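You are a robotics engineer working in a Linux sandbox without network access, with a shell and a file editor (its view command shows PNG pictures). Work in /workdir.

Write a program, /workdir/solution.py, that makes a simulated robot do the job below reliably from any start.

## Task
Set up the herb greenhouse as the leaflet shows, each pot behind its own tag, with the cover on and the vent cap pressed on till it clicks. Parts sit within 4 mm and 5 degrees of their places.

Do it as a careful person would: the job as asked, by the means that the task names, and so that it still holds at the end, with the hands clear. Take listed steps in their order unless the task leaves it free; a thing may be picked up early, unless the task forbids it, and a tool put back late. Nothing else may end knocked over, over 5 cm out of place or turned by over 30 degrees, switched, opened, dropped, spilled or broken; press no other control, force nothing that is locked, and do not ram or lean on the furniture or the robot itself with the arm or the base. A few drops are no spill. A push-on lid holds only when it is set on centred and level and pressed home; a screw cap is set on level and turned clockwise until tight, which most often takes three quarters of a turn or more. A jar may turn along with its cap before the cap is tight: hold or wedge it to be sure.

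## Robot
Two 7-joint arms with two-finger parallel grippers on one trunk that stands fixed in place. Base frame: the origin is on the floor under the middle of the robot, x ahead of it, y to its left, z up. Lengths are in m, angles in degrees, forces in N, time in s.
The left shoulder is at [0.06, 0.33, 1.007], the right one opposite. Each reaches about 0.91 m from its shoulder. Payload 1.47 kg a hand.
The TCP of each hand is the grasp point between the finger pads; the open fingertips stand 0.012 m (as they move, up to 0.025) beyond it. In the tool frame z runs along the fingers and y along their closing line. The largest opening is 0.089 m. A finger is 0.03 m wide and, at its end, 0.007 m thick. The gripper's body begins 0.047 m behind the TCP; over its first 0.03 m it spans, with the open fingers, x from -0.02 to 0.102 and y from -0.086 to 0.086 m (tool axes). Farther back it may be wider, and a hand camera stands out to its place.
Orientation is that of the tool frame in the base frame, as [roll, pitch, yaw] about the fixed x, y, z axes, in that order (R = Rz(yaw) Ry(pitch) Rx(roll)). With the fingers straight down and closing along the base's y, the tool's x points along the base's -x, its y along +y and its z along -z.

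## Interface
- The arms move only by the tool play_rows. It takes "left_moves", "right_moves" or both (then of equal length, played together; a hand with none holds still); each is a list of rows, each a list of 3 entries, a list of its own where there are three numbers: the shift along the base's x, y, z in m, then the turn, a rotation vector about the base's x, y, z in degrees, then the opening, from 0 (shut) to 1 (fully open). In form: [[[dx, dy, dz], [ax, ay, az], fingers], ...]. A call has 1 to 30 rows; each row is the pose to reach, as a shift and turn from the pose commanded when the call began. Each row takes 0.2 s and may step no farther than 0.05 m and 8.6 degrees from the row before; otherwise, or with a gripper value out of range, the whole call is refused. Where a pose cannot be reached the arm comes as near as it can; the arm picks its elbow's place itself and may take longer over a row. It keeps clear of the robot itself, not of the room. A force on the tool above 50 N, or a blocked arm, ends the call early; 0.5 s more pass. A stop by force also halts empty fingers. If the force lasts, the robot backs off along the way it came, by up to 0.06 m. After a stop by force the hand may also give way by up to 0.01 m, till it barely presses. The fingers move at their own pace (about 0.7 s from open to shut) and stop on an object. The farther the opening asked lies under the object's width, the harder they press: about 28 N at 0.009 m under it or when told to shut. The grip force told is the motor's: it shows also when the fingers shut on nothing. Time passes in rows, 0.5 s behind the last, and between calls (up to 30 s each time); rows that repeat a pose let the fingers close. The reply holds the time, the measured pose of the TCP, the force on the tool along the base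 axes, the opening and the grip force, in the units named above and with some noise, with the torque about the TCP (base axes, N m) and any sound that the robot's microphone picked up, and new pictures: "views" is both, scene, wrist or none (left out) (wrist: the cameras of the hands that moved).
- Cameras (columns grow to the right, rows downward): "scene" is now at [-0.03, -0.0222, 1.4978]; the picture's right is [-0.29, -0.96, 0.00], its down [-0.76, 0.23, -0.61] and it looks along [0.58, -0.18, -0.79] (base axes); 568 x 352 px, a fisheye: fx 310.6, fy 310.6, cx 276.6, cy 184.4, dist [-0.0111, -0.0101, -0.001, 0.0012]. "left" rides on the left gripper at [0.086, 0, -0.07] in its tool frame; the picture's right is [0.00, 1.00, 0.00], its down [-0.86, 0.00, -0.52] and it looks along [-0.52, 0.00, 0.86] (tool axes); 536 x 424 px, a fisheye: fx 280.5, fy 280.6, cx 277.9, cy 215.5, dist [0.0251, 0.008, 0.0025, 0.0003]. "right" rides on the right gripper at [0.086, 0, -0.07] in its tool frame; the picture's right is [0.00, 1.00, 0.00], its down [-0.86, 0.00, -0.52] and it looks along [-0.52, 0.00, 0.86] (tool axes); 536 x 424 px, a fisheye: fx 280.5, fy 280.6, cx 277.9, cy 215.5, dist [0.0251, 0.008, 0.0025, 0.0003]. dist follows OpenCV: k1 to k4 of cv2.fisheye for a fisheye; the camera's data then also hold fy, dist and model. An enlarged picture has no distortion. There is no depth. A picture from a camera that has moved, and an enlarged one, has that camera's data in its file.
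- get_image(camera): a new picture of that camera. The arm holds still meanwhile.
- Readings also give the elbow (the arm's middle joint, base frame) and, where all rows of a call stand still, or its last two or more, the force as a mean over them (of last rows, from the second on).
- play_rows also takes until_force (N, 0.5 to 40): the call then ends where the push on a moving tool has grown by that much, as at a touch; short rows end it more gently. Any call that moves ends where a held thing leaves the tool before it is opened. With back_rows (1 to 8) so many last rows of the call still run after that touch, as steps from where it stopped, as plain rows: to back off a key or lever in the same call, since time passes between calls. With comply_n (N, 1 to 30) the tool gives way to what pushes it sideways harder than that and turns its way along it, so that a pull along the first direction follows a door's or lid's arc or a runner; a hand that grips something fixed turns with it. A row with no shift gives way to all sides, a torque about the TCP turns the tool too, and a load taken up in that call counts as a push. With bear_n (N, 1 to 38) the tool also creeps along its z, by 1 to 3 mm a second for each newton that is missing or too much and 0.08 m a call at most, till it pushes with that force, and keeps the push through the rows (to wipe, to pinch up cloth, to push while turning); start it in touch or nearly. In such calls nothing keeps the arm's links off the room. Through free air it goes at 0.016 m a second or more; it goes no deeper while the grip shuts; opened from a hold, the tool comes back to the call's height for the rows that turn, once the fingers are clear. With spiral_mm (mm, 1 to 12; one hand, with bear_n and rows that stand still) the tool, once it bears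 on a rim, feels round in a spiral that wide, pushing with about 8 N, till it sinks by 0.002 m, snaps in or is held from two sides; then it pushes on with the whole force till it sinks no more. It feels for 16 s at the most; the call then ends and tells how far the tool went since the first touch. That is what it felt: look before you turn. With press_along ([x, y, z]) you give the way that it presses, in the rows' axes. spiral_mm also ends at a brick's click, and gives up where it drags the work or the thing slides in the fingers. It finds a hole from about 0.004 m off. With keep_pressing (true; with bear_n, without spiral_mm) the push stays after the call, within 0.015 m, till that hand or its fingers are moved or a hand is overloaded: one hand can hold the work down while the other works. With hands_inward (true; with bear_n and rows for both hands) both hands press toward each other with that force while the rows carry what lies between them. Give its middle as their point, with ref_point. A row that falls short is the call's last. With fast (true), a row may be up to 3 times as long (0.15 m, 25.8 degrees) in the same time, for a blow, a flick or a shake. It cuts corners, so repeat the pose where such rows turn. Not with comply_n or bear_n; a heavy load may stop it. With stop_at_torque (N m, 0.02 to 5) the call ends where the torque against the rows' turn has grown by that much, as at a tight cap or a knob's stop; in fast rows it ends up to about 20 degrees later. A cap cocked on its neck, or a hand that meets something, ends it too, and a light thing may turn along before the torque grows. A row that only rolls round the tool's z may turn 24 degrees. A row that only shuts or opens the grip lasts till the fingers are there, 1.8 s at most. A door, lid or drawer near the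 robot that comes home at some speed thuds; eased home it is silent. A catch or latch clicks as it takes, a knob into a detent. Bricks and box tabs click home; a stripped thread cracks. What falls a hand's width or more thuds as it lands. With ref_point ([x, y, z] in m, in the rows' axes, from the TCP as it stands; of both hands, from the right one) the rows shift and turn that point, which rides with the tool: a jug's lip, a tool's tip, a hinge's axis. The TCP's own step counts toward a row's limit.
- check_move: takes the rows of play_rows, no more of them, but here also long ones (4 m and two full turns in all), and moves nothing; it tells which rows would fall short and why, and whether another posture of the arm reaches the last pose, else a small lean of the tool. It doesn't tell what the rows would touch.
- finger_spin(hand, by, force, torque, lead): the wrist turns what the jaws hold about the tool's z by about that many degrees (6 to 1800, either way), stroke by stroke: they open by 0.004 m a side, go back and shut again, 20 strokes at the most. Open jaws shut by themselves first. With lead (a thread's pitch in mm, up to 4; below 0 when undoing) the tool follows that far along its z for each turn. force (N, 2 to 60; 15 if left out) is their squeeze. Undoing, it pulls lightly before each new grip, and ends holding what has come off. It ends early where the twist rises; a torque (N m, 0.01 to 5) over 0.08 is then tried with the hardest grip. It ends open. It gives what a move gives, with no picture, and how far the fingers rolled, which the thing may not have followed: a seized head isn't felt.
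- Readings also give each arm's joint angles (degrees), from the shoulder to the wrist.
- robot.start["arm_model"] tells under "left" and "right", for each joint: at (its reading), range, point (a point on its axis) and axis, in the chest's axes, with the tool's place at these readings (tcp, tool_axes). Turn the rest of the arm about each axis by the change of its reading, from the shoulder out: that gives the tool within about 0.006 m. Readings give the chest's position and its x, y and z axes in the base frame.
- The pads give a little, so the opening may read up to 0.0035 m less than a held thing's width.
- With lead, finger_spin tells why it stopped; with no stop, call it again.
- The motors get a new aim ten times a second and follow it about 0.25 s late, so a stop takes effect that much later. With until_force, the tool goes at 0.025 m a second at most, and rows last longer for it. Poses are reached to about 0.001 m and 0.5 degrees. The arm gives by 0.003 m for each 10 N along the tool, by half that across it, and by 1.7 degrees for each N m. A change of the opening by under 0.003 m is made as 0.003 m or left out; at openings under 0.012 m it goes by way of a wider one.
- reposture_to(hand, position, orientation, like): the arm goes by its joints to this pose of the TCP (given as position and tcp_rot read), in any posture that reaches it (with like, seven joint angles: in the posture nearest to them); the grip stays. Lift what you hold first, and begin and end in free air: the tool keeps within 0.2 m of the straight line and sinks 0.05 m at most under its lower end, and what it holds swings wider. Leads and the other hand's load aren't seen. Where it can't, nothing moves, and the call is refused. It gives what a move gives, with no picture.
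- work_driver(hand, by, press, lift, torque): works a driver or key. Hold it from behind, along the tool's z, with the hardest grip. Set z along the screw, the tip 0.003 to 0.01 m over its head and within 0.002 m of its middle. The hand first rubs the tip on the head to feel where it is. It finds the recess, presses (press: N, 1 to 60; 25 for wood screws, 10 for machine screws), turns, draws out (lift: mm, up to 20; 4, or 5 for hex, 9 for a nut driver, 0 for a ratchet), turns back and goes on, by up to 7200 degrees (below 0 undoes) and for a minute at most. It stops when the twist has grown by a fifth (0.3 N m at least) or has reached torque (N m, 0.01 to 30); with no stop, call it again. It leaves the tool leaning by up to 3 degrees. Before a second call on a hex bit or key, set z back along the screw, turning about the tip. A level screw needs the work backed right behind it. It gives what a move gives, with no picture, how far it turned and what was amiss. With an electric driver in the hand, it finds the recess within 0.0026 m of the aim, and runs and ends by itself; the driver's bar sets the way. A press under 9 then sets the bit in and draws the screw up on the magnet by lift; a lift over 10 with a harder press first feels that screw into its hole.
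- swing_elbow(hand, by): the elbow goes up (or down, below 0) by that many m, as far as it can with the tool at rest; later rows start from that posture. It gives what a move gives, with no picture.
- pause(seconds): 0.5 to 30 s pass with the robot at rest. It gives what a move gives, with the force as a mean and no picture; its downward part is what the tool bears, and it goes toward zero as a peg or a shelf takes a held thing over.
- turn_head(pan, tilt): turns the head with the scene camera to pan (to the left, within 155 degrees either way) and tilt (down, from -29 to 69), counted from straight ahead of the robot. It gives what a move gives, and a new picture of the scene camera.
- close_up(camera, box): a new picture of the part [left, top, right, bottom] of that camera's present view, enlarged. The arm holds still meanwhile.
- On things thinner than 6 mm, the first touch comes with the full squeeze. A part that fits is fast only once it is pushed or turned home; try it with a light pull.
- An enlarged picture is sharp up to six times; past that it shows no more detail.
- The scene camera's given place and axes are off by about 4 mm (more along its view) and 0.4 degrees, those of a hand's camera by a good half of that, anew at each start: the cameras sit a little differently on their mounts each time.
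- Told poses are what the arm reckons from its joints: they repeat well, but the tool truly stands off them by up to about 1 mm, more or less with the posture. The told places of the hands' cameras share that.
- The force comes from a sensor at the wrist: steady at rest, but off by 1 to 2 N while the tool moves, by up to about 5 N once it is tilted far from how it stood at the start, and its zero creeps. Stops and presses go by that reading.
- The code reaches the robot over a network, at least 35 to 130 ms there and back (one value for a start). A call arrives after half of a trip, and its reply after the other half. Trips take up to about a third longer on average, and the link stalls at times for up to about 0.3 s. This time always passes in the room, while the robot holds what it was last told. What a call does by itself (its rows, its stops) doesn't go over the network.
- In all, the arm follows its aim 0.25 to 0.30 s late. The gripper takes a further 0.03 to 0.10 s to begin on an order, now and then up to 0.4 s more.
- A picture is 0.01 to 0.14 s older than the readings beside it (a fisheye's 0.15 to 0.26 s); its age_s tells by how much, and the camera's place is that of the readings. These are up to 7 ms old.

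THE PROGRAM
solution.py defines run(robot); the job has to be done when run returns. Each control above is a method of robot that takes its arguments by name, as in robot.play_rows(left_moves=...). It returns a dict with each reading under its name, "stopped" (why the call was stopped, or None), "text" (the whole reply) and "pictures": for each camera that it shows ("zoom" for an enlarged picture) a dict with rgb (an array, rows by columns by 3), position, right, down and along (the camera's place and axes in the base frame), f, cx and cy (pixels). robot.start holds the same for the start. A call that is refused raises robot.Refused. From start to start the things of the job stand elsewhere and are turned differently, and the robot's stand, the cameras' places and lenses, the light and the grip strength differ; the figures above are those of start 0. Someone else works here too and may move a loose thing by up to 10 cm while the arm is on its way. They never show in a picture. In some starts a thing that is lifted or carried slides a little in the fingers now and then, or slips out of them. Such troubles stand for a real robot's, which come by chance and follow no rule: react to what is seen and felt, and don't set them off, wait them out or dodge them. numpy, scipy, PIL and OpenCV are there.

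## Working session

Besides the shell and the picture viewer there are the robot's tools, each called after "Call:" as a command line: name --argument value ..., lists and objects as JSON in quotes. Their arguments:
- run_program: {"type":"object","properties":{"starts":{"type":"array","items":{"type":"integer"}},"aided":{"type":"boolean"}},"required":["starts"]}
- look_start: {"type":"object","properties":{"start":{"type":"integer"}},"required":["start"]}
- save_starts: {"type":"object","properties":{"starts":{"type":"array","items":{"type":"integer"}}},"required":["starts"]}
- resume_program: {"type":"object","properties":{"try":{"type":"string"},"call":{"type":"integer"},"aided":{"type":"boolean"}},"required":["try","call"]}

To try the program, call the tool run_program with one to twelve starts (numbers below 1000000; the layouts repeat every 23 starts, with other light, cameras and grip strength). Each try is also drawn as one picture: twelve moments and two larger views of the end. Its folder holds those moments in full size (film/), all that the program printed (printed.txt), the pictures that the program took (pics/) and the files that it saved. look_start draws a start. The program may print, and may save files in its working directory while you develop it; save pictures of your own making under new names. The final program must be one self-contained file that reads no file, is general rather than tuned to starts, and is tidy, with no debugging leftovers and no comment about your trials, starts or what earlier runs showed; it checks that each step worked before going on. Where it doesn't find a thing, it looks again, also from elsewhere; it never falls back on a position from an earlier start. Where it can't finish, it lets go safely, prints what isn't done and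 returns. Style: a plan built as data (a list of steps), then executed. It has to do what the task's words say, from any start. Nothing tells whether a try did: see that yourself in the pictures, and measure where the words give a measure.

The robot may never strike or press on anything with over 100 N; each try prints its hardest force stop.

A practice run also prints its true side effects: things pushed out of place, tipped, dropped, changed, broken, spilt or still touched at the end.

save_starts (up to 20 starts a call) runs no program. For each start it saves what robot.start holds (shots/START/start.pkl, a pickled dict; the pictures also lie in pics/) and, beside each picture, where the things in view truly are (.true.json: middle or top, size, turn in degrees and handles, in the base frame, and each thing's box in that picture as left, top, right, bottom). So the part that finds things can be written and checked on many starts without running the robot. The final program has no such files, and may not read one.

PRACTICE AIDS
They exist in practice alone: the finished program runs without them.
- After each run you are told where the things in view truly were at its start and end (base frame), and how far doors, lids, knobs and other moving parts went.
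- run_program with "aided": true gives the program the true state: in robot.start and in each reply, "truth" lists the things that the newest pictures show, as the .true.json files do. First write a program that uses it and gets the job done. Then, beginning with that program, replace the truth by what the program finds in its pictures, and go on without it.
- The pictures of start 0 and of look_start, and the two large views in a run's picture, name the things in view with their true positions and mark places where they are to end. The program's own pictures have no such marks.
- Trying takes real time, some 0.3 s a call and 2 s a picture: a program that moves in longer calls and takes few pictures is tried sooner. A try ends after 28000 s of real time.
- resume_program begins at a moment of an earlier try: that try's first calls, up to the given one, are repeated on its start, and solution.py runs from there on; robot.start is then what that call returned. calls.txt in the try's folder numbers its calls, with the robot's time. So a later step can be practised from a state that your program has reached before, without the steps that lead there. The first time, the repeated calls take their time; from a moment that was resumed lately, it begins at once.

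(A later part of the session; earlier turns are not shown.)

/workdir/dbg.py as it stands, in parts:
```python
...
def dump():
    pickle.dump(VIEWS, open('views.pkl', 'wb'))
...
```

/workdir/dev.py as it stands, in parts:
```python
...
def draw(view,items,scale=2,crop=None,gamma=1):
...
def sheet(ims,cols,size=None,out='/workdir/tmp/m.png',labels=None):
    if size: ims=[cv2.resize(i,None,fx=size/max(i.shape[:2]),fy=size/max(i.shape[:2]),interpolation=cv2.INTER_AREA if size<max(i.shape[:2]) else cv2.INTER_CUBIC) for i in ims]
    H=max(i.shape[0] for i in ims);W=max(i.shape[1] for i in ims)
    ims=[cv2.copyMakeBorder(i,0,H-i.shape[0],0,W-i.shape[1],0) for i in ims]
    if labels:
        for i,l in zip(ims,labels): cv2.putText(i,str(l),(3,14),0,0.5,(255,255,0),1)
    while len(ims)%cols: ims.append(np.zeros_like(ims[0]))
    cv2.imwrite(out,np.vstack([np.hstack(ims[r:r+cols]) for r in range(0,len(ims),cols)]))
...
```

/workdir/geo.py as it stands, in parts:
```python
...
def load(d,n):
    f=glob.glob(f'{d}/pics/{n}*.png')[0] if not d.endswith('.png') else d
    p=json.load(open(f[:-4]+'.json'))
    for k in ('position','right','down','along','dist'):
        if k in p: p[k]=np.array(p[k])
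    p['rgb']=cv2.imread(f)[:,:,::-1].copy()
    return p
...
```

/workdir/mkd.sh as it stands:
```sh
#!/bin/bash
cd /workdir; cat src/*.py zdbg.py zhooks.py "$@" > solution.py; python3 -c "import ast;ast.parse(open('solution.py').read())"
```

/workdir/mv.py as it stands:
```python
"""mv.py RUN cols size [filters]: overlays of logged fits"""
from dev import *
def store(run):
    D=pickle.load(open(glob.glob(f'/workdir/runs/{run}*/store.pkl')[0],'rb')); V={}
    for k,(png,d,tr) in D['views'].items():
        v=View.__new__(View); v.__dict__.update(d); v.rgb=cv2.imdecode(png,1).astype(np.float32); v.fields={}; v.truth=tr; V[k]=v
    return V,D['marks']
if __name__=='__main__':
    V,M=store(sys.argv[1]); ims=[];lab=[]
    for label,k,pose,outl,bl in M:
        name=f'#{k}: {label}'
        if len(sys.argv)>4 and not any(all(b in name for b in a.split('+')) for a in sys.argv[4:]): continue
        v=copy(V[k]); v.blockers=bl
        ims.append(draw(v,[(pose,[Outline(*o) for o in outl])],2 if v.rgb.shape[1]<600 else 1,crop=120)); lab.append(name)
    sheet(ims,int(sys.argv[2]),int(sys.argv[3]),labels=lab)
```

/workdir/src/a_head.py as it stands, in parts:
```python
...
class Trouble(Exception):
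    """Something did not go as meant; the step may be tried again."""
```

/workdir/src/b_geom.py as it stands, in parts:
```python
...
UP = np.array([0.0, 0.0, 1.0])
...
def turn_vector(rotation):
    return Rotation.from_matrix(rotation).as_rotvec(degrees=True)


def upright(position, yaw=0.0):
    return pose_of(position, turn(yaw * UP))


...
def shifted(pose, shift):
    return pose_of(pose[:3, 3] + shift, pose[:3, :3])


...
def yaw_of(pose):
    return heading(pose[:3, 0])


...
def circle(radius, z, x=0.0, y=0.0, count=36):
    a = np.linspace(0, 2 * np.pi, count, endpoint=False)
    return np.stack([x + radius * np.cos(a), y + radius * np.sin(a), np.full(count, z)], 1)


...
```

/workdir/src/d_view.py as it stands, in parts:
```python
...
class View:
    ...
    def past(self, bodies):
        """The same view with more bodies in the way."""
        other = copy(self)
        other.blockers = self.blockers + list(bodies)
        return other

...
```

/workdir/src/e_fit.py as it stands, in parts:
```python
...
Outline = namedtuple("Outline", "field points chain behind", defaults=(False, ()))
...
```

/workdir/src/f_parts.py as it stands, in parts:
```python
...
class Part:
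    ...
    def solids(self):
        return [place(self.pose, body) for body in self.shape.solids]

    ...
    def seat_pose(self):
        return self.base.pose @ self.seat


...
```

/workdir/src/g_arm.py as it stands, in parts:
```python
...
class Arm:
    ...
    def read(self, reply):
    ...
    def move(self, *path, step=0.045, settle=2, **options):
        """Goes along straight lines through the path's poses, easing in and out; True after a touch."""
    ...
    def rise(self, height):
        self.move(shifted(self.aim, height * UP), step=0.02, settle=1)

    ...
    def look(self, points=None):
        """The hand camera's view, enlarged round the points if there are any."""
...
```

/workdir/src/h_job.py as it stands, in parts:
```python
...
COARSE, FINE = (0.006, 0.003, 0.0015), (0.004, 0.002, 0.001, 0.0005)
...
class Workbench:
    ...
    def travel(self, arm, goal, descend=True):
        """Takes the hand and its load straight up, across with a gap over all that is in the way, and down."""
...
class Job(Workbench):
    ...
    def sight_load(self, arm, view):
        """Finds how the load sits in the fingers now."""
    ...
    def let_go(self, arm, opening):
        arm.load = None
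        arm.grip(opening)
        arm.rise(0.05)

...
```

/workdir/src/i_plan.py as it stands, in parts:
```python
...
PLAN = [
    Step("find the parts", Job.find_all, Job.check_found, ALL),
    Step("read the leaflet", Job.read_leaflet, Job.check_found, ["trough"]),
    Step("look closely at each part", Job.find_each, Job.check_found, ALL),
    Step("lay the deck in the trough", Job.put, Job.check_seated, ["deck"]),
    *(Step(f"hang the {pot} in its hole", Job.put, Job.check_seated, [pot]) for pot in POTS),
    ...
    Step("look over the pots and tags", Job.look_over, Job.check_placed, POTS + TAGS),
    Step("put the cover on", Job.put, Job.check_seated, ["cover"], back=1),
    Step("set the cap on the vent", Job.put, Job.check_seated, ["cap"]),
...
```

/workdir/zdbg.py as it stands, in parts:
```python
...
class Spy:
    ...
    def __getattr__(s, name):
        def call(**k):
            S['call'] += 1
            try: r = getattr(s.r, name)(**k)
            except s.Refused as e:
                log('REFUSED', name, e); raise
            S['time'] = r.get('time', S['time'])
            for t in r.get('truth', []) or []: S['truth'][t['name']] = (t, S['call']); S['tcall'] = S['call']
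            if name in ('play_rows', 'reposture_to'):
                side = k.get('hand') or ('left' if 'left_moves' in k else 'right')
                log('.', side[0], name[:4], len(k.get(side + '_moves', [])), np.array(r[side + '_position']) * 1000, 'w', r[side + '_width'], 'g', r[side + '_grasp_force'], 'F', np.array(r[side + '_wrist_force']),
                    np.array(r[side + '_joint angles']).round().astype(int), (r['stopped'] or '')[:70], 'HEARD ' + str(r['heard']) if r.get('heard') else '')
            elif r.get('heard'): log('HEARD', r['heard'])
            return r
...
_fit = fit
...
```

```bash
cd /workdir && awk '/^\[(17[2-9]|18[0-3]) /' runs/033_start28/log.txt | cut -c1-250; awk '/^\[(9[7-9]|10[0-4]) /' runs/033_start28/log.txt | cut -c1-200;  awk '/^\[ 9[7-9] /' runs/033_start28/log.txt | cut -c1-200; grep -n "50" runs/033_start28/calls.txt | grep -i "stop" | head; sed -n 178,184p runs/033_start28/calls.txt | cut -c1-300
```

```text
[172 399.9]  PROBE cover [-0.4 -3.  -0.5] heights [7.6 4.3 4.3 0.2] F [-0.5  0.4  3.8] [([0.706, 0.111, 0.842], 96.0, 0), ([0.706, 0.112, 0.771], -84.0, 0)]
[173 401.8]  . r play 6 [704.1 107.8 955. ] w 0.0277 g 27.7 F [ 0.6 -0.3 -1.5] [ 24  46  16  66 -13  41   3]  
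[174 401.8]  load(1) cover sup 0.98 seen 0.85 moved [ 1.1  0.9 -0.1  0.2 -0.2  0.3] | err [ 0.1 -0.7 -0. ] yaw 0.3 true tilt 0
[175 403.5]  . r play 5 [704.5 113.8 958.2] w 0.0277 g 28.0 F [ 0.6 -0.2 -1.2] [ 25  47  16  62 -13  43   3]  
[176 403.5]  load(1) cover sup 0.95 seen 0.85 moved [-0.1  0.  -0.1  0.   0.1 -0. ] | err [-1.   0.2  0. ] yaw -0.2 true tilt 0
[177 407.4]  . r play 16 [706.3 113.7 921.6] w 0.0277 g 27.9 F [ 0.5 -0.3 -1.2] [ 25  49  15  65 -14  39   3]  
[178 409.8]  . r play 15 [706.4 113.  906.2] w 0.0277 g 27.7 F [ 0.4 -0.2  0.5] [ 25  50  15  66 -14  36   3] stopped in row 9 (right hand): the force on the tool changed by as muc 
[179 416.4]  . r play 30 [706.2 112.7 904.3] w 0.0277 g 27.3 F [-1.  -1.5  3.7] [ 25  50  14  67 -14  36   3]  
[180 421.4]  . r play 30 [707.4 118.8 906.8] w 0.0277 g 28.1 F [1.8 0.7 2. ] [ 25  50  14  66 -14  36   3] stopped in row 23 (right hand): the force on the tool passed its limit 
[181 422.9]  . r play 30 [708.8 120.3 906.9] w 0.0277 g 27.8 F [ 0.6  0.1 -0.5] [ 25  51  15  64 -14  37   2] stopped in row 5 (right hand): the force on the tool passed its limit  
[182 429.5]  . r play 30 [709.  121.5 906.1] w 0.0277 g 27.9 F [ 0.6 -0.2  3.5] [ 25  51  15  64 -13  36   2]  
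[183 429.5]  PROBE cover [1.5 2.6 0.9] heights [7.8 5.9 8.4 8.5 7.7] F [0.7 0.3 2.4] [([0.708, 0.12, 0.851], 97.0, 0), ([0.716, 0.116, 0.771], -82.0, 0)]
[100 187.6]  . r play 15 [ 707.5 -276.4  957.6] w 0.0889 g 0.0 F [-0.1  0.1  0.3] [ 2 25  3 91 -2 50  1]  
[101 187.6]  search cover 0.97 rest 0 [ 688.9 -283.4  750. ] y86.9 t0.0 | err [-1.1  0.6  0.5] yaw -0.1 true tilt 0
[101 187.6]  TAKE cover seat 0.21 r [-63.1  30.    0.    0. ] -> [705.5 111.6 793.7] y-173.6 t0.0
[102 191.7]   . r play 15 [ 687.3 -280.3  909.4] w 0.0499 g 0.1 F [ 0.  -0.1  0.5] [ 29  30 -20  93 -25  53  90]  
[103 191.7]   TROUBLE in approach the cover is no longer where it was
[103 191.7]  take cover sup 0.50 seen 1.00 moved [ 0.1 -0.  -1.2  0.   0.  -0. ] | err [-32.   -2.4  -0.7] yaw -0.1 true tilt 0
[103 191.7]     check sup 0.00 seen 1.00
[103 191.7]  TROUBLE in put the cover is no longer where it was
[103 191.7] === RECOVER
[104 193.4]  . r play 5 [ 687.6 -280.2  928.7] w 0.0499 g 0.0 F [-0.1 -0.1  0.3] [ 29  29 -20  92 -24  56  88]  
[104 193.4] === PUT cover
[ 97 180.9] seated deck sup 0.96 seen 1.00 moved [ 0.2 -0.4  0.1 -0.  -0.4  0. ] | err [-0.7 -0.6  0.8] yaw 0.1 true tilt 0
[ 97 180.9] === PUT cover
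[ 98 183.8]  . r play 10 [683.   94.3 934.9] w 0.0889 g 0.0 F [-0.2 -0.1  0.2] [ 26  40  11  78 -12  33   7]  
[ 99 183.8]  search trough 0.99 rest 0 [705.5 111.6 740. ] y6.4 t0.0 | err [-0.5 -0.4  0. ] yaw 0.4 true tilt 0
178 409.8 s play_rows
179 416.4 s play_rows
180 421.4 s play_rows
181 422.9 s play_rows
182 429.5 s play_rows
183 429.5 s get_image
184 431.3 s play_rows
```

```bash
cd /workdir && awk '/=== PUT deck/{f=1} /=== RECOVER/{f=0} f' runs/033_start30/log.txt | grep -vE "play  ?[0-9] " | cut -c1-200 | head -50
```

```text
[  9  21.9] === PUT deck
[ 10  26.9]  . r play 20 [702.8  -5.7 940.9] w 0.0888 g 0.1 F [0.4 0.2 0.7] [ 12  39  22  75 -18  49   9]  
[ 11  26.9]  calibrate 0.82 [ 0.4 -1.6  0.6  0.   0.1  0.1]
[ 12  26.9]  search trough 1.00 rest 0 [708.2  -2.6 740. ] y-10.7 t0.0 | err [-0.8 -0.6  0. ] yaw -0.7 true tilt 0
[ 13  29.9]  . r play 11 [ 707.1 -236.4  941.8] w 0.0888 g 0.1 F [0.7 0.4 0.1] [ -7  27  19  91 -12  48   7]  
[ 14  29.9]  calibrate 0.94 [ 0.3 -1.6  0.6  0.   0.1  0.1]
[ 15  29.9]  search deck 1.00 rest 0 [ 697.6 -238.8  765. ] y88.6 t0.0 | err [-1.4  0.2  0. ] yaw -0.4 true tilt 0
[ 15  29.9]  TAKE deck seat 0.19 r [88.6 25.   0.   0. ] -> [708.2  -2.6 793.7] y-10.7 t0.0
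[ 16  35.2]   . r play 16 [ 697.2 -276.8  845.1] w 0.0403 g 0.1 F [0.4 0.1 0.4] [-33  49  43  83  -8  57 -86]  
[ 17  35.2]  take deck sup 0.99 seen 0.98 moved [ 0.2 -0.5  0.1  0.   0.   0.2] | err [-1.2 -0.4  0.1] yaw -0.2 true tilt 0
[ 17  35.2]     check sup 1.00 seen 0.97
[ 18  38.7]  . r play 14 [ 696.9 -276.5  795.2] w 0.0403 g 0.0 F [ 0.3 -0.3  0.3] [-32  53  41  84  -9  52 -87] stopped in row 14 (right hand): the force on the tool changed by as mu 
[ 22  47.1]  . r play 19 [631.8  11.7 875.1] w 0.0239 g 27.2 F [ 1.   0.  -0.7] [ 43  33 -10  94 -21  38  62]  
[ 23  47.1]  load(1) deck sup 0.99 seen 0.96 moved [-0.4  0.   0.3  0.3 -0.  -0.1] | err [ 0.2 -1.5  1. ] yaw 0.2 true tilt 0
[ 23  47.1]  trough trough sup 1.00 seen 0.42 moved [ 0.8  0.   0.   0.   0.  -0.2] | err [ 0.  -0.6  0. ] yaw -0.9 true tilt 0
[ 26  51.2]  load(1) deck sup 0.98 seen 0.96 moved [-0.1  0.  -0.  -0.  -0.1 -0. ] | err [-0.6 -1.5  2. ] yaw 0.2 true tilt 0
[ 27  54.0]  . r play 17 [671.8   4.5 833.1] w 0.0239 g 26.7 F [ 0.8 -0.1 -0.4] [ 40  42  -9  87 -20  35  59] stopped in row 10 (right hand): the force on the tool changed by as mu 
[ 28  54.0]  load(1) deck sup 0.98 seen 0.96 moved [-0.   0.3  0.2  1.8 -0.3  0.1] | err [ 0.1 -1.7  1.4] yaw -0.7 true tilt 2
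[ 31  57.2]  load(1) deck sup 0.98 seen 0.96 moved [ 0.  -0.1 -0.  -0.2  0.2 -0.2] | err [-0.2 -0.4  1.6] yaw 0.1 true tilt 1
[ 32  59.8]  . r play 17 [672.8   5.  835.3] w 0.0244 g 27.1 F [ 0.7 -0.1 -0.5] [ 40  42  -9  85 -20  38  58] stopped in row 9 (right hand): the force on the tool changed by as muc 
[ 33  59.8]  load(1) deck sup 0.99 seen 0.96 moved [-0.   0.1 -0.   0.7 -0.   0.1] | err [-0.1 -0.7  1.4] yaw -0.5 true tilt 0
[ 36  63.0]  load(1) deck sup 0.99 seen 0.96 moved [ 0.  -0.   0.1 -0.1 -0.  -0. ] | err [ 0.2 -0.4  0.9] yaw -0.4 true tilt 1
[ 37  65.8]  . r play 17 [673.5   4.7 832.8] w 0.0244 g 27.2 F [ 0.8  0.3 -0.9] [ 41  43 -10  84 -21  38  60] stopped in row 11 (right hand): the force on the tool changed by as mu 
[ 38  65.8]  load(1) deck sup 0.98 seen 0.96 moved [ 0.5  0.3  2.8 -0.9 -4.3  0.6] | err [-0.7 -1.1  2.1] yaw -0.6 true tilt 5
[ 41  69.1]  load(1) deck sup 0.98 seen 0.96 moved [-0. -0.  0. -0. -0.  0.] | err [-0.1 -0.3  1.1] yaw -0.5 true tilt 0
[ 42  71.6]  . r play 17 [672.5   6.  837.2] w 0.0239 g 26.8 F [0.3 0.2 0.7] [ 38  44  -7  80 -17  44  55] stopped in row 9 (right hand): the force on the tool changed by as muc 
[ 45  74.7]  load(1) deck sup 0.98 seen 0.96 moved [-0.   0.  -0.2 -0.   0.3  0. ] | err [ 0.1 -0.8  1.6] yaw 0.0 true tilt 1
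[ 46  77.2]  . r play 17 [673.6   6.9 837.3] w 0.0239 g 26.7 F [0.1 0.  0.2] [ 38  44  -7  80 -16  44  55] stopped in row 9 (right hand): the force on the tool changed by as muc 
[ 49  80.3]  load(1) deck sup 0.98 seen 0.96 moved [-0.  -0.   0.  -0.1 -0.  -0. ] | err [-0.2 -1.2  1.3] yaw -0.5 true tilt 0
[ 50  83.2]  . r play 17 [674.2   3.8 831.5] w 0.0239 g 27.2 F [0.7 0.4 0.4] [ 38  45  -8  80 -17  44  55] stopped in row 11 (right hand): the force on the tool changed by as mu 
[ 51  83.2]  load(1) deck sup 0.98 seen 0.96 moved [-0.1 -0.4 -0.6 -1.8  0.7 -0.2] | err [-0.3 -1.1  1.4] yaw -0.2 true tilt 3
[ 54  86.6]  load(1) deck sup 0.98 seen 0.96 moved [ 0.1 -0.   0.1 -0.  -0.1  0. ] | err [ 0.2 -1.3  1.2] yaw -0.7 true tilt 0
[ 55  89.3]  . r play 17 [675.2   5.5 834.1] w 0.0239 g 26.6 F [ 0.4  0.  -0.7] [ 37  44  -7  82 -16  40  55] stopped in row 10 (right hand): the force on the tool changed by as mu 
[ 56  89.3]  load(1) deck sup 0.98 seen 0.96 moved [-0.   0.2  0.3  1.4 -0.2  0. ] | err [-0.1 -0.4  1.4] yaw -0.8 true tilt 2
[ 59  92.6]  load(1) deck sup 0.98 seen 0.96 moved [ 0.1 -0.   0.   0.  -0.  -0. ] | err [-0.6 -0.3  1.9] yaw -0.3 true tilt 0
[ 60  95.0]  . r play 17 [671.5   3.7 837.1] w 0.0239 g 27.4 F [0.5 0.3 0.6] [ 38  43  -7  82 -16  42  55] stopped in row 9 (right hand): the force on the tool changed by as muc 
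[ 63  98.1]  load(1) deck sup 0.98 seen 0.96 moved [-0.1  0.  -0.2  0.1  0.3  0. ] | err [-0.4 -0.8  1.8] yaw -0.7 true tilt 1
[ 64 100.6]  . r play 17 [675.4   3.  836.7] w 0.0239 g 26.9 F [ 0.4  1.2 -0.8] [ 37  44  -7  81 -16  42  55] stopped in row 9 (right hand): the force on the tool changed by as muc 
[ 67 103.7]  load(1) deck sup 0.97 seen 0.96 moved [ 0.1 -0.   0.8 -0.5 -1.2  0.1] | err [-0.2 -1.5  1.1] yaw -0.6 true tilt 1
[ 68 106.1]  . r play 17 [672.6   7.  837.3] w 0.0239 g 27.1 F [0.3 0.5 0.2] [ 37  44  -7  80 -15  44  54] stopped in row 9 (right hand): the force on the tool changed by as muc 
[ 69 107.5]  TROUBLE in put the deck does not go down on its seat
[ 74 119.3] === PUT deck
[ 75 122.7]  . r play 14 [704.2  -6.4 941. ] w 0.0884 g 0.0 F [ 0.4 -0.1  0.5] [ 17  38  14  75 -12  48   6]  
[ 76 122.7]  search trough 1.00 rest 0 [708.7  -2.7 740. ] y-10.7 t0.0 | err [-0.3 -0.7  0. ] yaw -0.7 true tilt 0
[ 77 125.7]  . r play 11 [ 705.1 -240.3  930. ] w 0.0884 g 0.0 F [ 0.2 -0.1  0.3] [ 1 26  9 93 -6 46  3]  
[ 78 125.7]  search deck 1.00 rest 1 [ 696.2 -237.2  765. ] y88.6 t0.0 | err [-0.8  1.8  0. ] yaw -0.4 true tilt 0
[ 82 138.1]   search deck 1.00 rest 0 [ 696.7 -239.2  765. ] y88.6 t0.0 | err [-0.3 -0.2  0. ] yaw -0.4 true tilt 0
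[ 82 138.1]   search deck 1.00 rest 0 [ 696.4 -237.7  765. ] y88.7 t0.0 | err [-0.6  1.3  0. ] yaw -0.3 true tilt 0
[ 82 138.1]  closer deck 1.04 rest 1 [ 696.9 -238.4  767. ] y88.7 t0.0 | err [-0.1  0.6  2. ] yaw -0.3 true tilt 0
[ 82 138.1]  TAKE deck seat 0.19 r [88.7 25.   0.   0. ] -> [708.7  -2.7 793.7] y-10.7 t0.0
```

```bash
cd /workdir
cat > zprobe.py <<'E'
# practice only: which offsets let deck and cover into the trough
DATA = []
def deliver(self, part, move):
    arm, setting, spin = move.arm, part.setting, inv(part.seat_pose()) @ move.target
    rng = np.random.default_rng(int(abs(self.trough.pose[0, 3]) * 1e6))
    high, rim = setting.heights[0], 0.0083 if part.shape.clear else 0.0113
    def tool(h, o=np.zeros(3)): return part.seat_pose() @ upright((o[0], o[1], h), o[2]) @ spin @ inv(arm.held)
    def off(p): 
        r = inv(part.seat_pose()) @ p @ inv(spin); return np.append(r[:3, 3] * 1000, turn_vector(r[:3, :3]))
    self.travel(arm, tool(high + 0.01))
    self.sight_load(arm, arm.look())
    good, lastheld = None, None
    for k in range(24):
        o = rng.normal(size=3) * (0.0009, 0.0009, 0.35) * (k > 0) if k < 20 or good is None else good
        arm.move(tool(high), step=0.015, settle=3)
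        view = arm.look(); before = arm.held
        self.sight_load(arm, view); arm.aim = arm.pose
        f = _fit([view if part.shape.clear else view.past(part.solids())], self.trough.pose, self.trough.shape.seated, (0.002, 0.002, 0, 0, 0, 1), FINE)
        tr = inv(self.trough.pose) @ f.pose
        if DATA and DATA[-1]['part'] == part.name: DATA[-1]['slid'] = off(arm.pose @ arm.held) - off(arm.pose @ before)
        arm.move(tool(rim + 0.003, o), step=0.01, settle=3)
        at = off(part.pose)
        r0 = self.robot.pause(seconds=0.5); sd = arm.side
        hit = arm.move(shifted(arm.aim, -(rim + 0.008) * UP), step=0.0025, until_force=3)
        r1 = arm.read(self.robot.pause(seconds=0.5)); R = self.trough.pose[:3, :3]
        fo, m = (np.subtract(r1[sd + n], r0[sd + n]) for n in ('_wrist_force', '_moment'))
        m = m + np.cross(arm.pose[:3, 3] - part.pose[:3, 3], fo)
        end = off(part.pose)
        DATA.append(dict(part=part.name, want=o, at=at, end=end, F=R.T @ fo, M=R.T @ m, trough=np.array([*tr[:2, 3] * 1000, yaw_of(tr)]), sup=f.support, seen=f.seen, key=view.key, held=arm.held, pose=part.pose, tpose=self.trough.pose, slid=np.zeros(6)))
        if end[2] < 1.5:
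            if k >= 20: break
            good = o if good is None else good
        arm.rise(high - end[2] / 1000)
    pickle.dump(DATA, open('data.pkl', 'wb'))
    if end[2] > 1.5: raise Trouble('no')
    self.let_go(arm, move.hold.release)
Job.deliver = deliver
PLAN[:] = [s for s in PLAN if s.title in ("find the parts", "read the leaflet", "lay the deck in the trough", "put the cover on")]
PLAN[-1] = PLAN[-1]._replace(back=0)
TRIES = 3
E
./mkd.sh zprobe.py
```

```text
(no output)
```

Call:
run_program --starts '[28,29,30,33]' --aided true

```text
start 28: the program ran to its end; ended at 787 s after 511 calls; force stops 0; side effects: none; picture: runs/034_start28/film.png
truly, at the start (base frame, m): herb trough middle [0.706, 0.112, 0.771], turned -84.0 degrees; pot deck middle [0.696, -0.153, 0.777], turned -3.0 degrees; basil pot middle [0.675, 0.34, 0.789], turned -90.0 degrees; basil tag middle [0.765, 0.44, 0.775], turned -90.0 degrees; chives pot middle [0.75, 0.338, 0.789], turned -91.0 degrees; chives tag middle [0.635, 0.44, 0.775], turned -90.0 degrees; sage pot middle [0.585, 0.34, 0.789], turned 10.0 degrees; sage tag middle [0.7, 0.44, 0.775], turned -90.0 degrees; clear cover middle [0.69, -0.284, 0.798], turned -3.0 degrees; vent cap middle [0.575, 0.44, 0.757], turned -90.0 degrees; left herb greenhouse board middle [0.69, 0.385, 0.758], turned -90.0 degrees
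truly, at the end (base frame, m): herb trough middle [0.706, 0.113, 0.771], turned -84.0 degrees; pot deck middle [0.707, 0.113, 0.805], turned -84.0 degrees; basil pot middle [0.675, 0.34, 0.789], turned -90.0 degrees; basil tag middle [0.765, 0.44, 0.775], turned -90.0 degrees; chives pot middle [0.75, 0.338, 0.789], turned -91.0 degrees; chives tag middle [0.635, 0.44, 0.775], turned -90.0 degrees; sage pot middle [0.585, 0.34, 0.789], turned 10.0 degrees; sage tag middle [0.7, 0.44, 0.775], turned -90.0 degrees; clear cover middle [0.707, 0.113, 0.842], turned 96.0 degrees; vent cap middle [0.575, 0.44, 0.757], turned -90.0 degrees; left herb greenhouse board middle [0.69, 0.385, 0.758], turned -90.0 degrees
lay the deck in the trough: the right arm fell short of its aim (out of reach)
lay the deck in the trough: the right arm fell short of its aim (out of reach)
The greenhouse is set up.
calls 511 time 786.6

start 29: the program ran to its end; ended at 800 s after 528 calls; force stops 0; side effects: none; picture: runs/034_start29/film.png
truly, at the start (base frame, m): herb trough middle [0.696, -0.005, 0.771], turned -91.0 degrees; pot deck middle [0.669, -0.236, 0.777], turned 2.0 degrees; basil pot middle [0.675, 0.24, 0.789], turned -90.0 degrees; basil tag middle [0.766, 0.34, 0.775], turned -90.0 degrees; chives pot middle [0.765, 0.24, 0.789], turned -40.0 degrees; chives tag middle [0.636, 0.34, 0.775], turned -90.0 degrees; sage pot middle [0.601, 0.229, 0.789], turned 81.0 degrees; sage tag middle [0.701, 0.34, 0.775], turned -90.0 degrees; clear cover middle [0.674, -0.367, 0.798], turned 2.0 degrees; vent cap middle [0.575, 0.34, 0.757], turned -90.0 degrees; left herb greenhouse board middle [0.69, 0.285, 0.758], turned -90.0 degrees; right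 herb greenhouse board middle [0.671, -0.301, 0.751], turned -88.0 degrees
truly, at the end (base frame, m): herb trough middle [0.696, -0.005, 0.771], turned -91.0 degrees; pot deck middle [0.697, -0.004, 0.805], turned -91.0 degrees; basil pot middle [0.675, 0.24, 0.789], turned -90.0 degrees; basil tag middle [0.766, 0.34, 0.775], turned -90.0 degrees; chives pot middle [0.765, 0.24, 0.789], turned -40.0 degrees; chives tag middle [0.636, 0.34, 0.775], turned -90.0 degrees; sage pot middle [0.601, 0.229, 0.789], turned 81.0 degrees; sage tag middle [0.701, 0.34, 0.775], turned -90.0 degrees; clear cover middle [0.698, -0.005, 0.842], turned 89.0 degrees; vent cap middle [0.575, 0.34, 0.757], turned -90.0 degrees; right herb greenhouse board middle [0.671, -0.301, 0.751], turned -88.0 degrees
put the cover on: no
The greenhouse is set up.
calls 528 time 800.4

start 30: the program ran to its end; ended at 480 s after 333 calls; force stops 0; side effects: none; picture: runs/034_start30/film.png
truly, at the start (base frame, m): herb trough middle [0.709, -0.002, 0.771], turned -100.0 degrees; pot deck middle [0.699, -0.239, 0.777], turned -1.0 degrees; basil pot middle [0.673, 0.243, 0.789], turned -89.0 degrees; basil tag middle [0.761, 0.345, 0.775], turned -89.0 degrees; chives pot middle [0.763, 0.245, 0.789], turned -39.0 degrees; chives tag middle [0.632, 0.342, 0.775], turned -89.0 degrees; sage pot middle [0.598, 0.236, 0.789], turned 26.0 degrees; sage tag middle [0.697, 0.344, 0.775], turned -89.0 degrees; clear cover middle [0.696, -0.37, 0.798], turned -1.0 degrees; vent cap middle [0.571, 0.341, 0.757], turned -89.0 degrees
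truly, at the end (base frame, m): herb trough middle [0.709, -0.002, 0.771], turned -100.0 degrees; pot deck middle [0.708, -0.001, 0.805], turned -100.0 degrees; basil pot middle [0.673, 0.243, 0.789], turned -89.0 degrees; basil tag middle [0.761, 0.345, 0.775], turned -89.0 degrees; chives pot middle [0.763, 0.245, 0.789], turned -39.0 degrees; chives tag middle [0.632, 0.342, 0.775], turned -89.0 degrees; sage pot middle [0.598, 0.236, 0.789], turned 26.0 degrees; sage tag middle [0.697, 0.344, 0.775], turned -89.0 degrees; clear cover middle [0.709, -0.002, 0.842], turned 79.0 degrees; vent cap middle [0.571, 0.341, 0.757], turned -89.0 degrees
The greenhouse is set up.
calls 333 time 479.8

start 33: the program ran to its end; ended at 507 s after 332 calls; force stops 0; side effects: none; picture: runs/034_start33/film.png
truly, at the start (base frame, m): herb trough middle [0.718, -0.049, 0.771], turned -105.0 degrees; pot deck middle [0.699, -0.315, 0.777], turned -5.0 degrees; basil pot middle [0.675, 0.19, 0.789], turned -90.0 degrees; basil tag middle [0.765, 0.29, 0.775], turned -90.0 degrees; chives pot middle [0.779, 0.205, 0.789], turned 24.0 degrees; chives tag middle [0.635, 0.29, 0.775], turned -90.0 degrees; sage pot middle [0.585, 0.19, 0.789], turned 10.0 degrees; sage tag middle [0.7, 0.29, 0.775], turned -90.0 degrees; clear cover middle [0.689, -0.445, 0.798], turned -5.0 degrees; vent cap middle [0.581, 0.278, 0.757], turned -159.0 degrees; left herb greenhouse board middle [0.69, 0.235, 0.758], turned -90.0 degrees
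truly, at the end (base frame, m): herb trough middle [0.718, -0.049, 0.771], turned -105.0 degrees; pot deck middle [0.718, -0.049, 0.805], turned -105.0 degrees; basil pot middle [0.675, 0.19, 0.789], turned -90.0 degrees; basil tag middle [0.765, 0.29, 0.775], turned -90.0 degrees; chives pot middle [0.779, 0.205, 0.789], turned 24.0 degrees; chives tag middle [0.635, 0.29, 0.775], turned -90.0 degrees; sage pot middle [0.585, 0.19, 0.789], turned 10.0 degrees; sage tag middle [0.7, 0.29, 0.775], turned -90.0 degrees; clear cover middle [0.719, -0.048, 0.842], turned 75.0 degrees; vent cap middle [0.581, 0.278, 0.757], turned -159.0 degrees; right herb greenhouse board middle [0.694, -0.38, 0.751], turned -95.0 degrees
The greenhouse is set up.
calls 332 time 506.9
```

```bash
cd /workdir && cat > pd.py <<'E'
import pickle,sys,glob,numpy as np,cv2
np.set_printoptions(precision=2,suppress=True,linewidth=200)
runs=sorted(glob.glob(f'runs/{sys.argv[1]}_*'))
W=330; im=np.full((W*2,W*len(runs),3),255,np.uint8)
for j,r in enumerate(runs):
    D=pickle.load(open(r+'/data.pkl','rb'))
    for i,name in enumerate(('deck','cover')):
        E=[d for d in D if d['part']==name]
        c=np.array([W*j+W/2,W*i+W/2]); s=45
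        for g in range(-3,4):
            cv2.line(im,(int(c[0]+g*s),int(c[1]-3*s)),(int(c[0]+g*s),int(c[1]+3*s)),(120,)*3 if g==0 else (225,)*3)
            cv2.line(im,(int(c[0]-3*s),int(c[1]+g*s)),(int(c[0]+3*s),int(c[1]+g*s)),(120,)*3 if g==0 else (225,)*3)
        cv2.putText(im,f'{r[5:]} {name}',(W*j+5,W*i+14),0,0.45,(0,0,0))
        for d in E:
            x,y,z,rx,ry,yaw=d['at']; e=np.radians(yaw)*133
            ok=d['end'][2]<1.8 and np.abs(d['slid'][3:5]).max()<2
            p=c+s*np.array([x-e,-(x+e)]); p=tuple(int(v) for v in p)
            cv2.circle(im,p,4,(0,160,0) if ok else (0,0,255),-1); cv2.putText(im,f'{y:.1f}',(p[0]+4,p[1]-3),0,0.35,(0,110,0) if ok else (0,0,200))
        T=np.array([d['trough'] for d in E])
        print(r,name,'n',len(E),'ok',sum(d['end'][2]<1.8 for d in E),'trough same view',np.median(T,0),'sd',T.std(0),'sup',np.mean([d['sup'] for d in E]).round(2),'seen',np.mean([d['seen'] for d in E]).round(2),'\n    at-want sd',np.std([d['at'][[0,1,5]]-d['want']*(1000,1000,1) for d in E],0),'slid sd',np.std([d['slid'] for d in E],0))
cv2.imwrite('tmp/m.png',im)
E
python3 pd.py 034; grep -B3 -A1 "TROUBLE in put the right arm" runs/034_start28/log.txt | cut -c1-200
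```

```text
runs/034_start28 deck n 41 ok 10 trough same view [-0.38  0.   -0.12] sd [0.24 0.28 0.09] sup 0.84 seen 0.29 
    at-want sd [1.37 0.81 0.17] slid sd [0.14 0.12 1.28 0.67 1.93 0.1 ]
runs/034_start28 cover n 21 ok 10 trough same view [-0.18  0.69 -0.13] sd [0.15 0.14 0.06] sup 0.62 seen 0.75 
    at-want sd [0.48 0.75 0.23] slid sd [0.7  0.27 0.17 0.18 0.45 0.09]
runs/034_start29 deck n 21 ok 13 trough same view [-0.29  0.    0.05] sd [0.23 0.28 0.09] sup 0.81 seen 0.27 
    at-want sd [0.38 0.46 0.14] slid sd [0.19 0.1  1.45 0.38 2.27 0.13]
runs/034_start29 cover n 46 ok 16 trough same view [-0.01 -0.13  0.03] sd [0.47 0.18 0.27] sup 0.64 seen 0.78 
    at-want sd [0.47 0.64 0.22] slid sd [2.34 2.34 0.64 1.35 1.41 0.26]
runs/034_start30 deck n 21 ok 4 trough same view [ 0.25  0.01 -0.12] sd [0.16 0.27 0.04] sup 0.99 seen 0.36 
    at-want sd [0.34 0.34 0.21] slid sd [0.03 0.02 0.18 0.09 0.29 0.02]
runs/034_start30 cover n 21 ok 8 trough same view [-0.64  0.    0.03] sd [0.13 0.19 0.06] sup 0.67 seen 0.79 
    at-want sd [0.43 0.43 0.19] slid sd [4.54 2.86 0.62 1.66 2.64 0.41]
runs/034_start33 deck n 21 ok 11 trough same view [-0.25 -0.23  0.04] sd [0.14 0.25 0.06] sup 0.95 seen 0.34 
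    at-want sd [0.48 0.45 0.27] slid sd [0.1  0.17 0.72 0.79 1.12 0.15]
runs/034_start33 cover n 21 ok 13 trough same view [-0.27  0.08  0.07] sd [0.11 0.15 0.04] sup 0.66 seen 0.79 
    at-want sd [0.46 0.54 0.18] slid sd [0.28 0.86 0.22 0.59 0.19 0.17]
[164 236.7]  load(1) deck sup 0.98 seen 0.94 moved [-0.   0.  -0.   0.   0.1 -0. ] | err [0.1 0.2 0.7] yaw -0.3 true tilt 0
[165 241.0]  . r play 7 [673.8 107.3 835.8] w 0.0242 g 28.0 F [ 0.2 -0.5 -0.6] [36 76  2 20 -5 77 31]  
[167 243.2]  . r play 12 [673.6 107.4 834. ] w 0.0242 g 27.9 F [-0.1  0.   0.2] [36 75  2 22 -5 76 31]  
[167 243.2]  TROUBLE in put the right arm fell short of its aim (out of reach)
[167 243.2] === RECOVER
--
[336 495.8]   . r play 2 [676.8 109.5 822.1] w 0.0355 g 0.3 F [ 0.6 -0.4  0. ] [38 72 -4 30  0 70 30]  
[337 497.4]   . r play 6 [675.6 108.3 855.1] w 0.0355 g 0.0 F [ 0.3 -0.6  0.3] [38 71 -4 25  0 75 30]  
[337 497.4]   TROUBLE in let_go the right arm fell short of its aim (out of reach)
[337 497.4]  TROUBLE in put the right arm fell short of its aim (out of reach)
[337 497.4] === RECOVER
```

View /workdir/tmp/m.png

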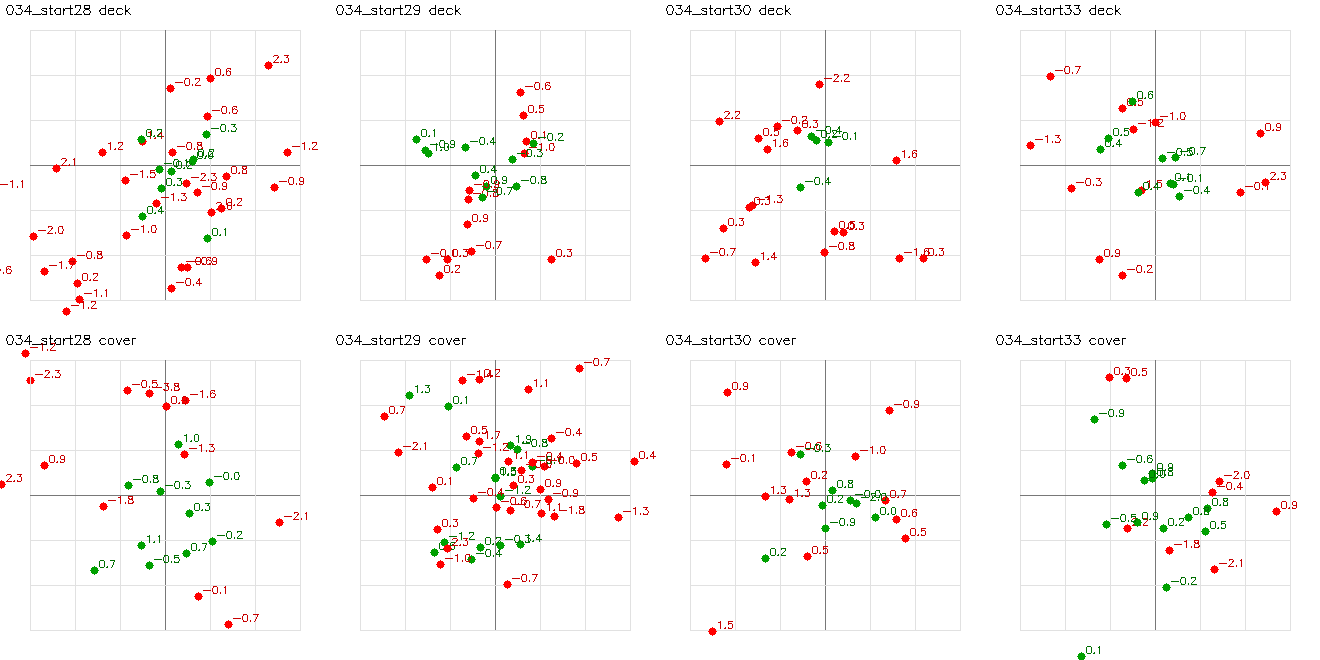

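```bash
cd /workdir
cat > tc.py <<'E'
from mv import *
ims=[];lab=[]
for run in ['031_start34','031_start11','031_start28','031_start29','031_start30','031_start31','031_start33','030_start23']:
    V,M=store(run)
    L=[m for m in M if m[0].startswith('load') and 'cap' in m[0]][:2]
    for label,k,pose,outl,bl in L:
        v=copy(V[k]); v.blockers=bl
        ims.append(draw(v,[(pose,[Outline(*o) for o in outl])],2,crop=110)); lab.append(f'{run[9:]} #{k}')
sheet(ims,4,340,labels=lab)
E
python3 tc.py
```

```text
(no output)
```

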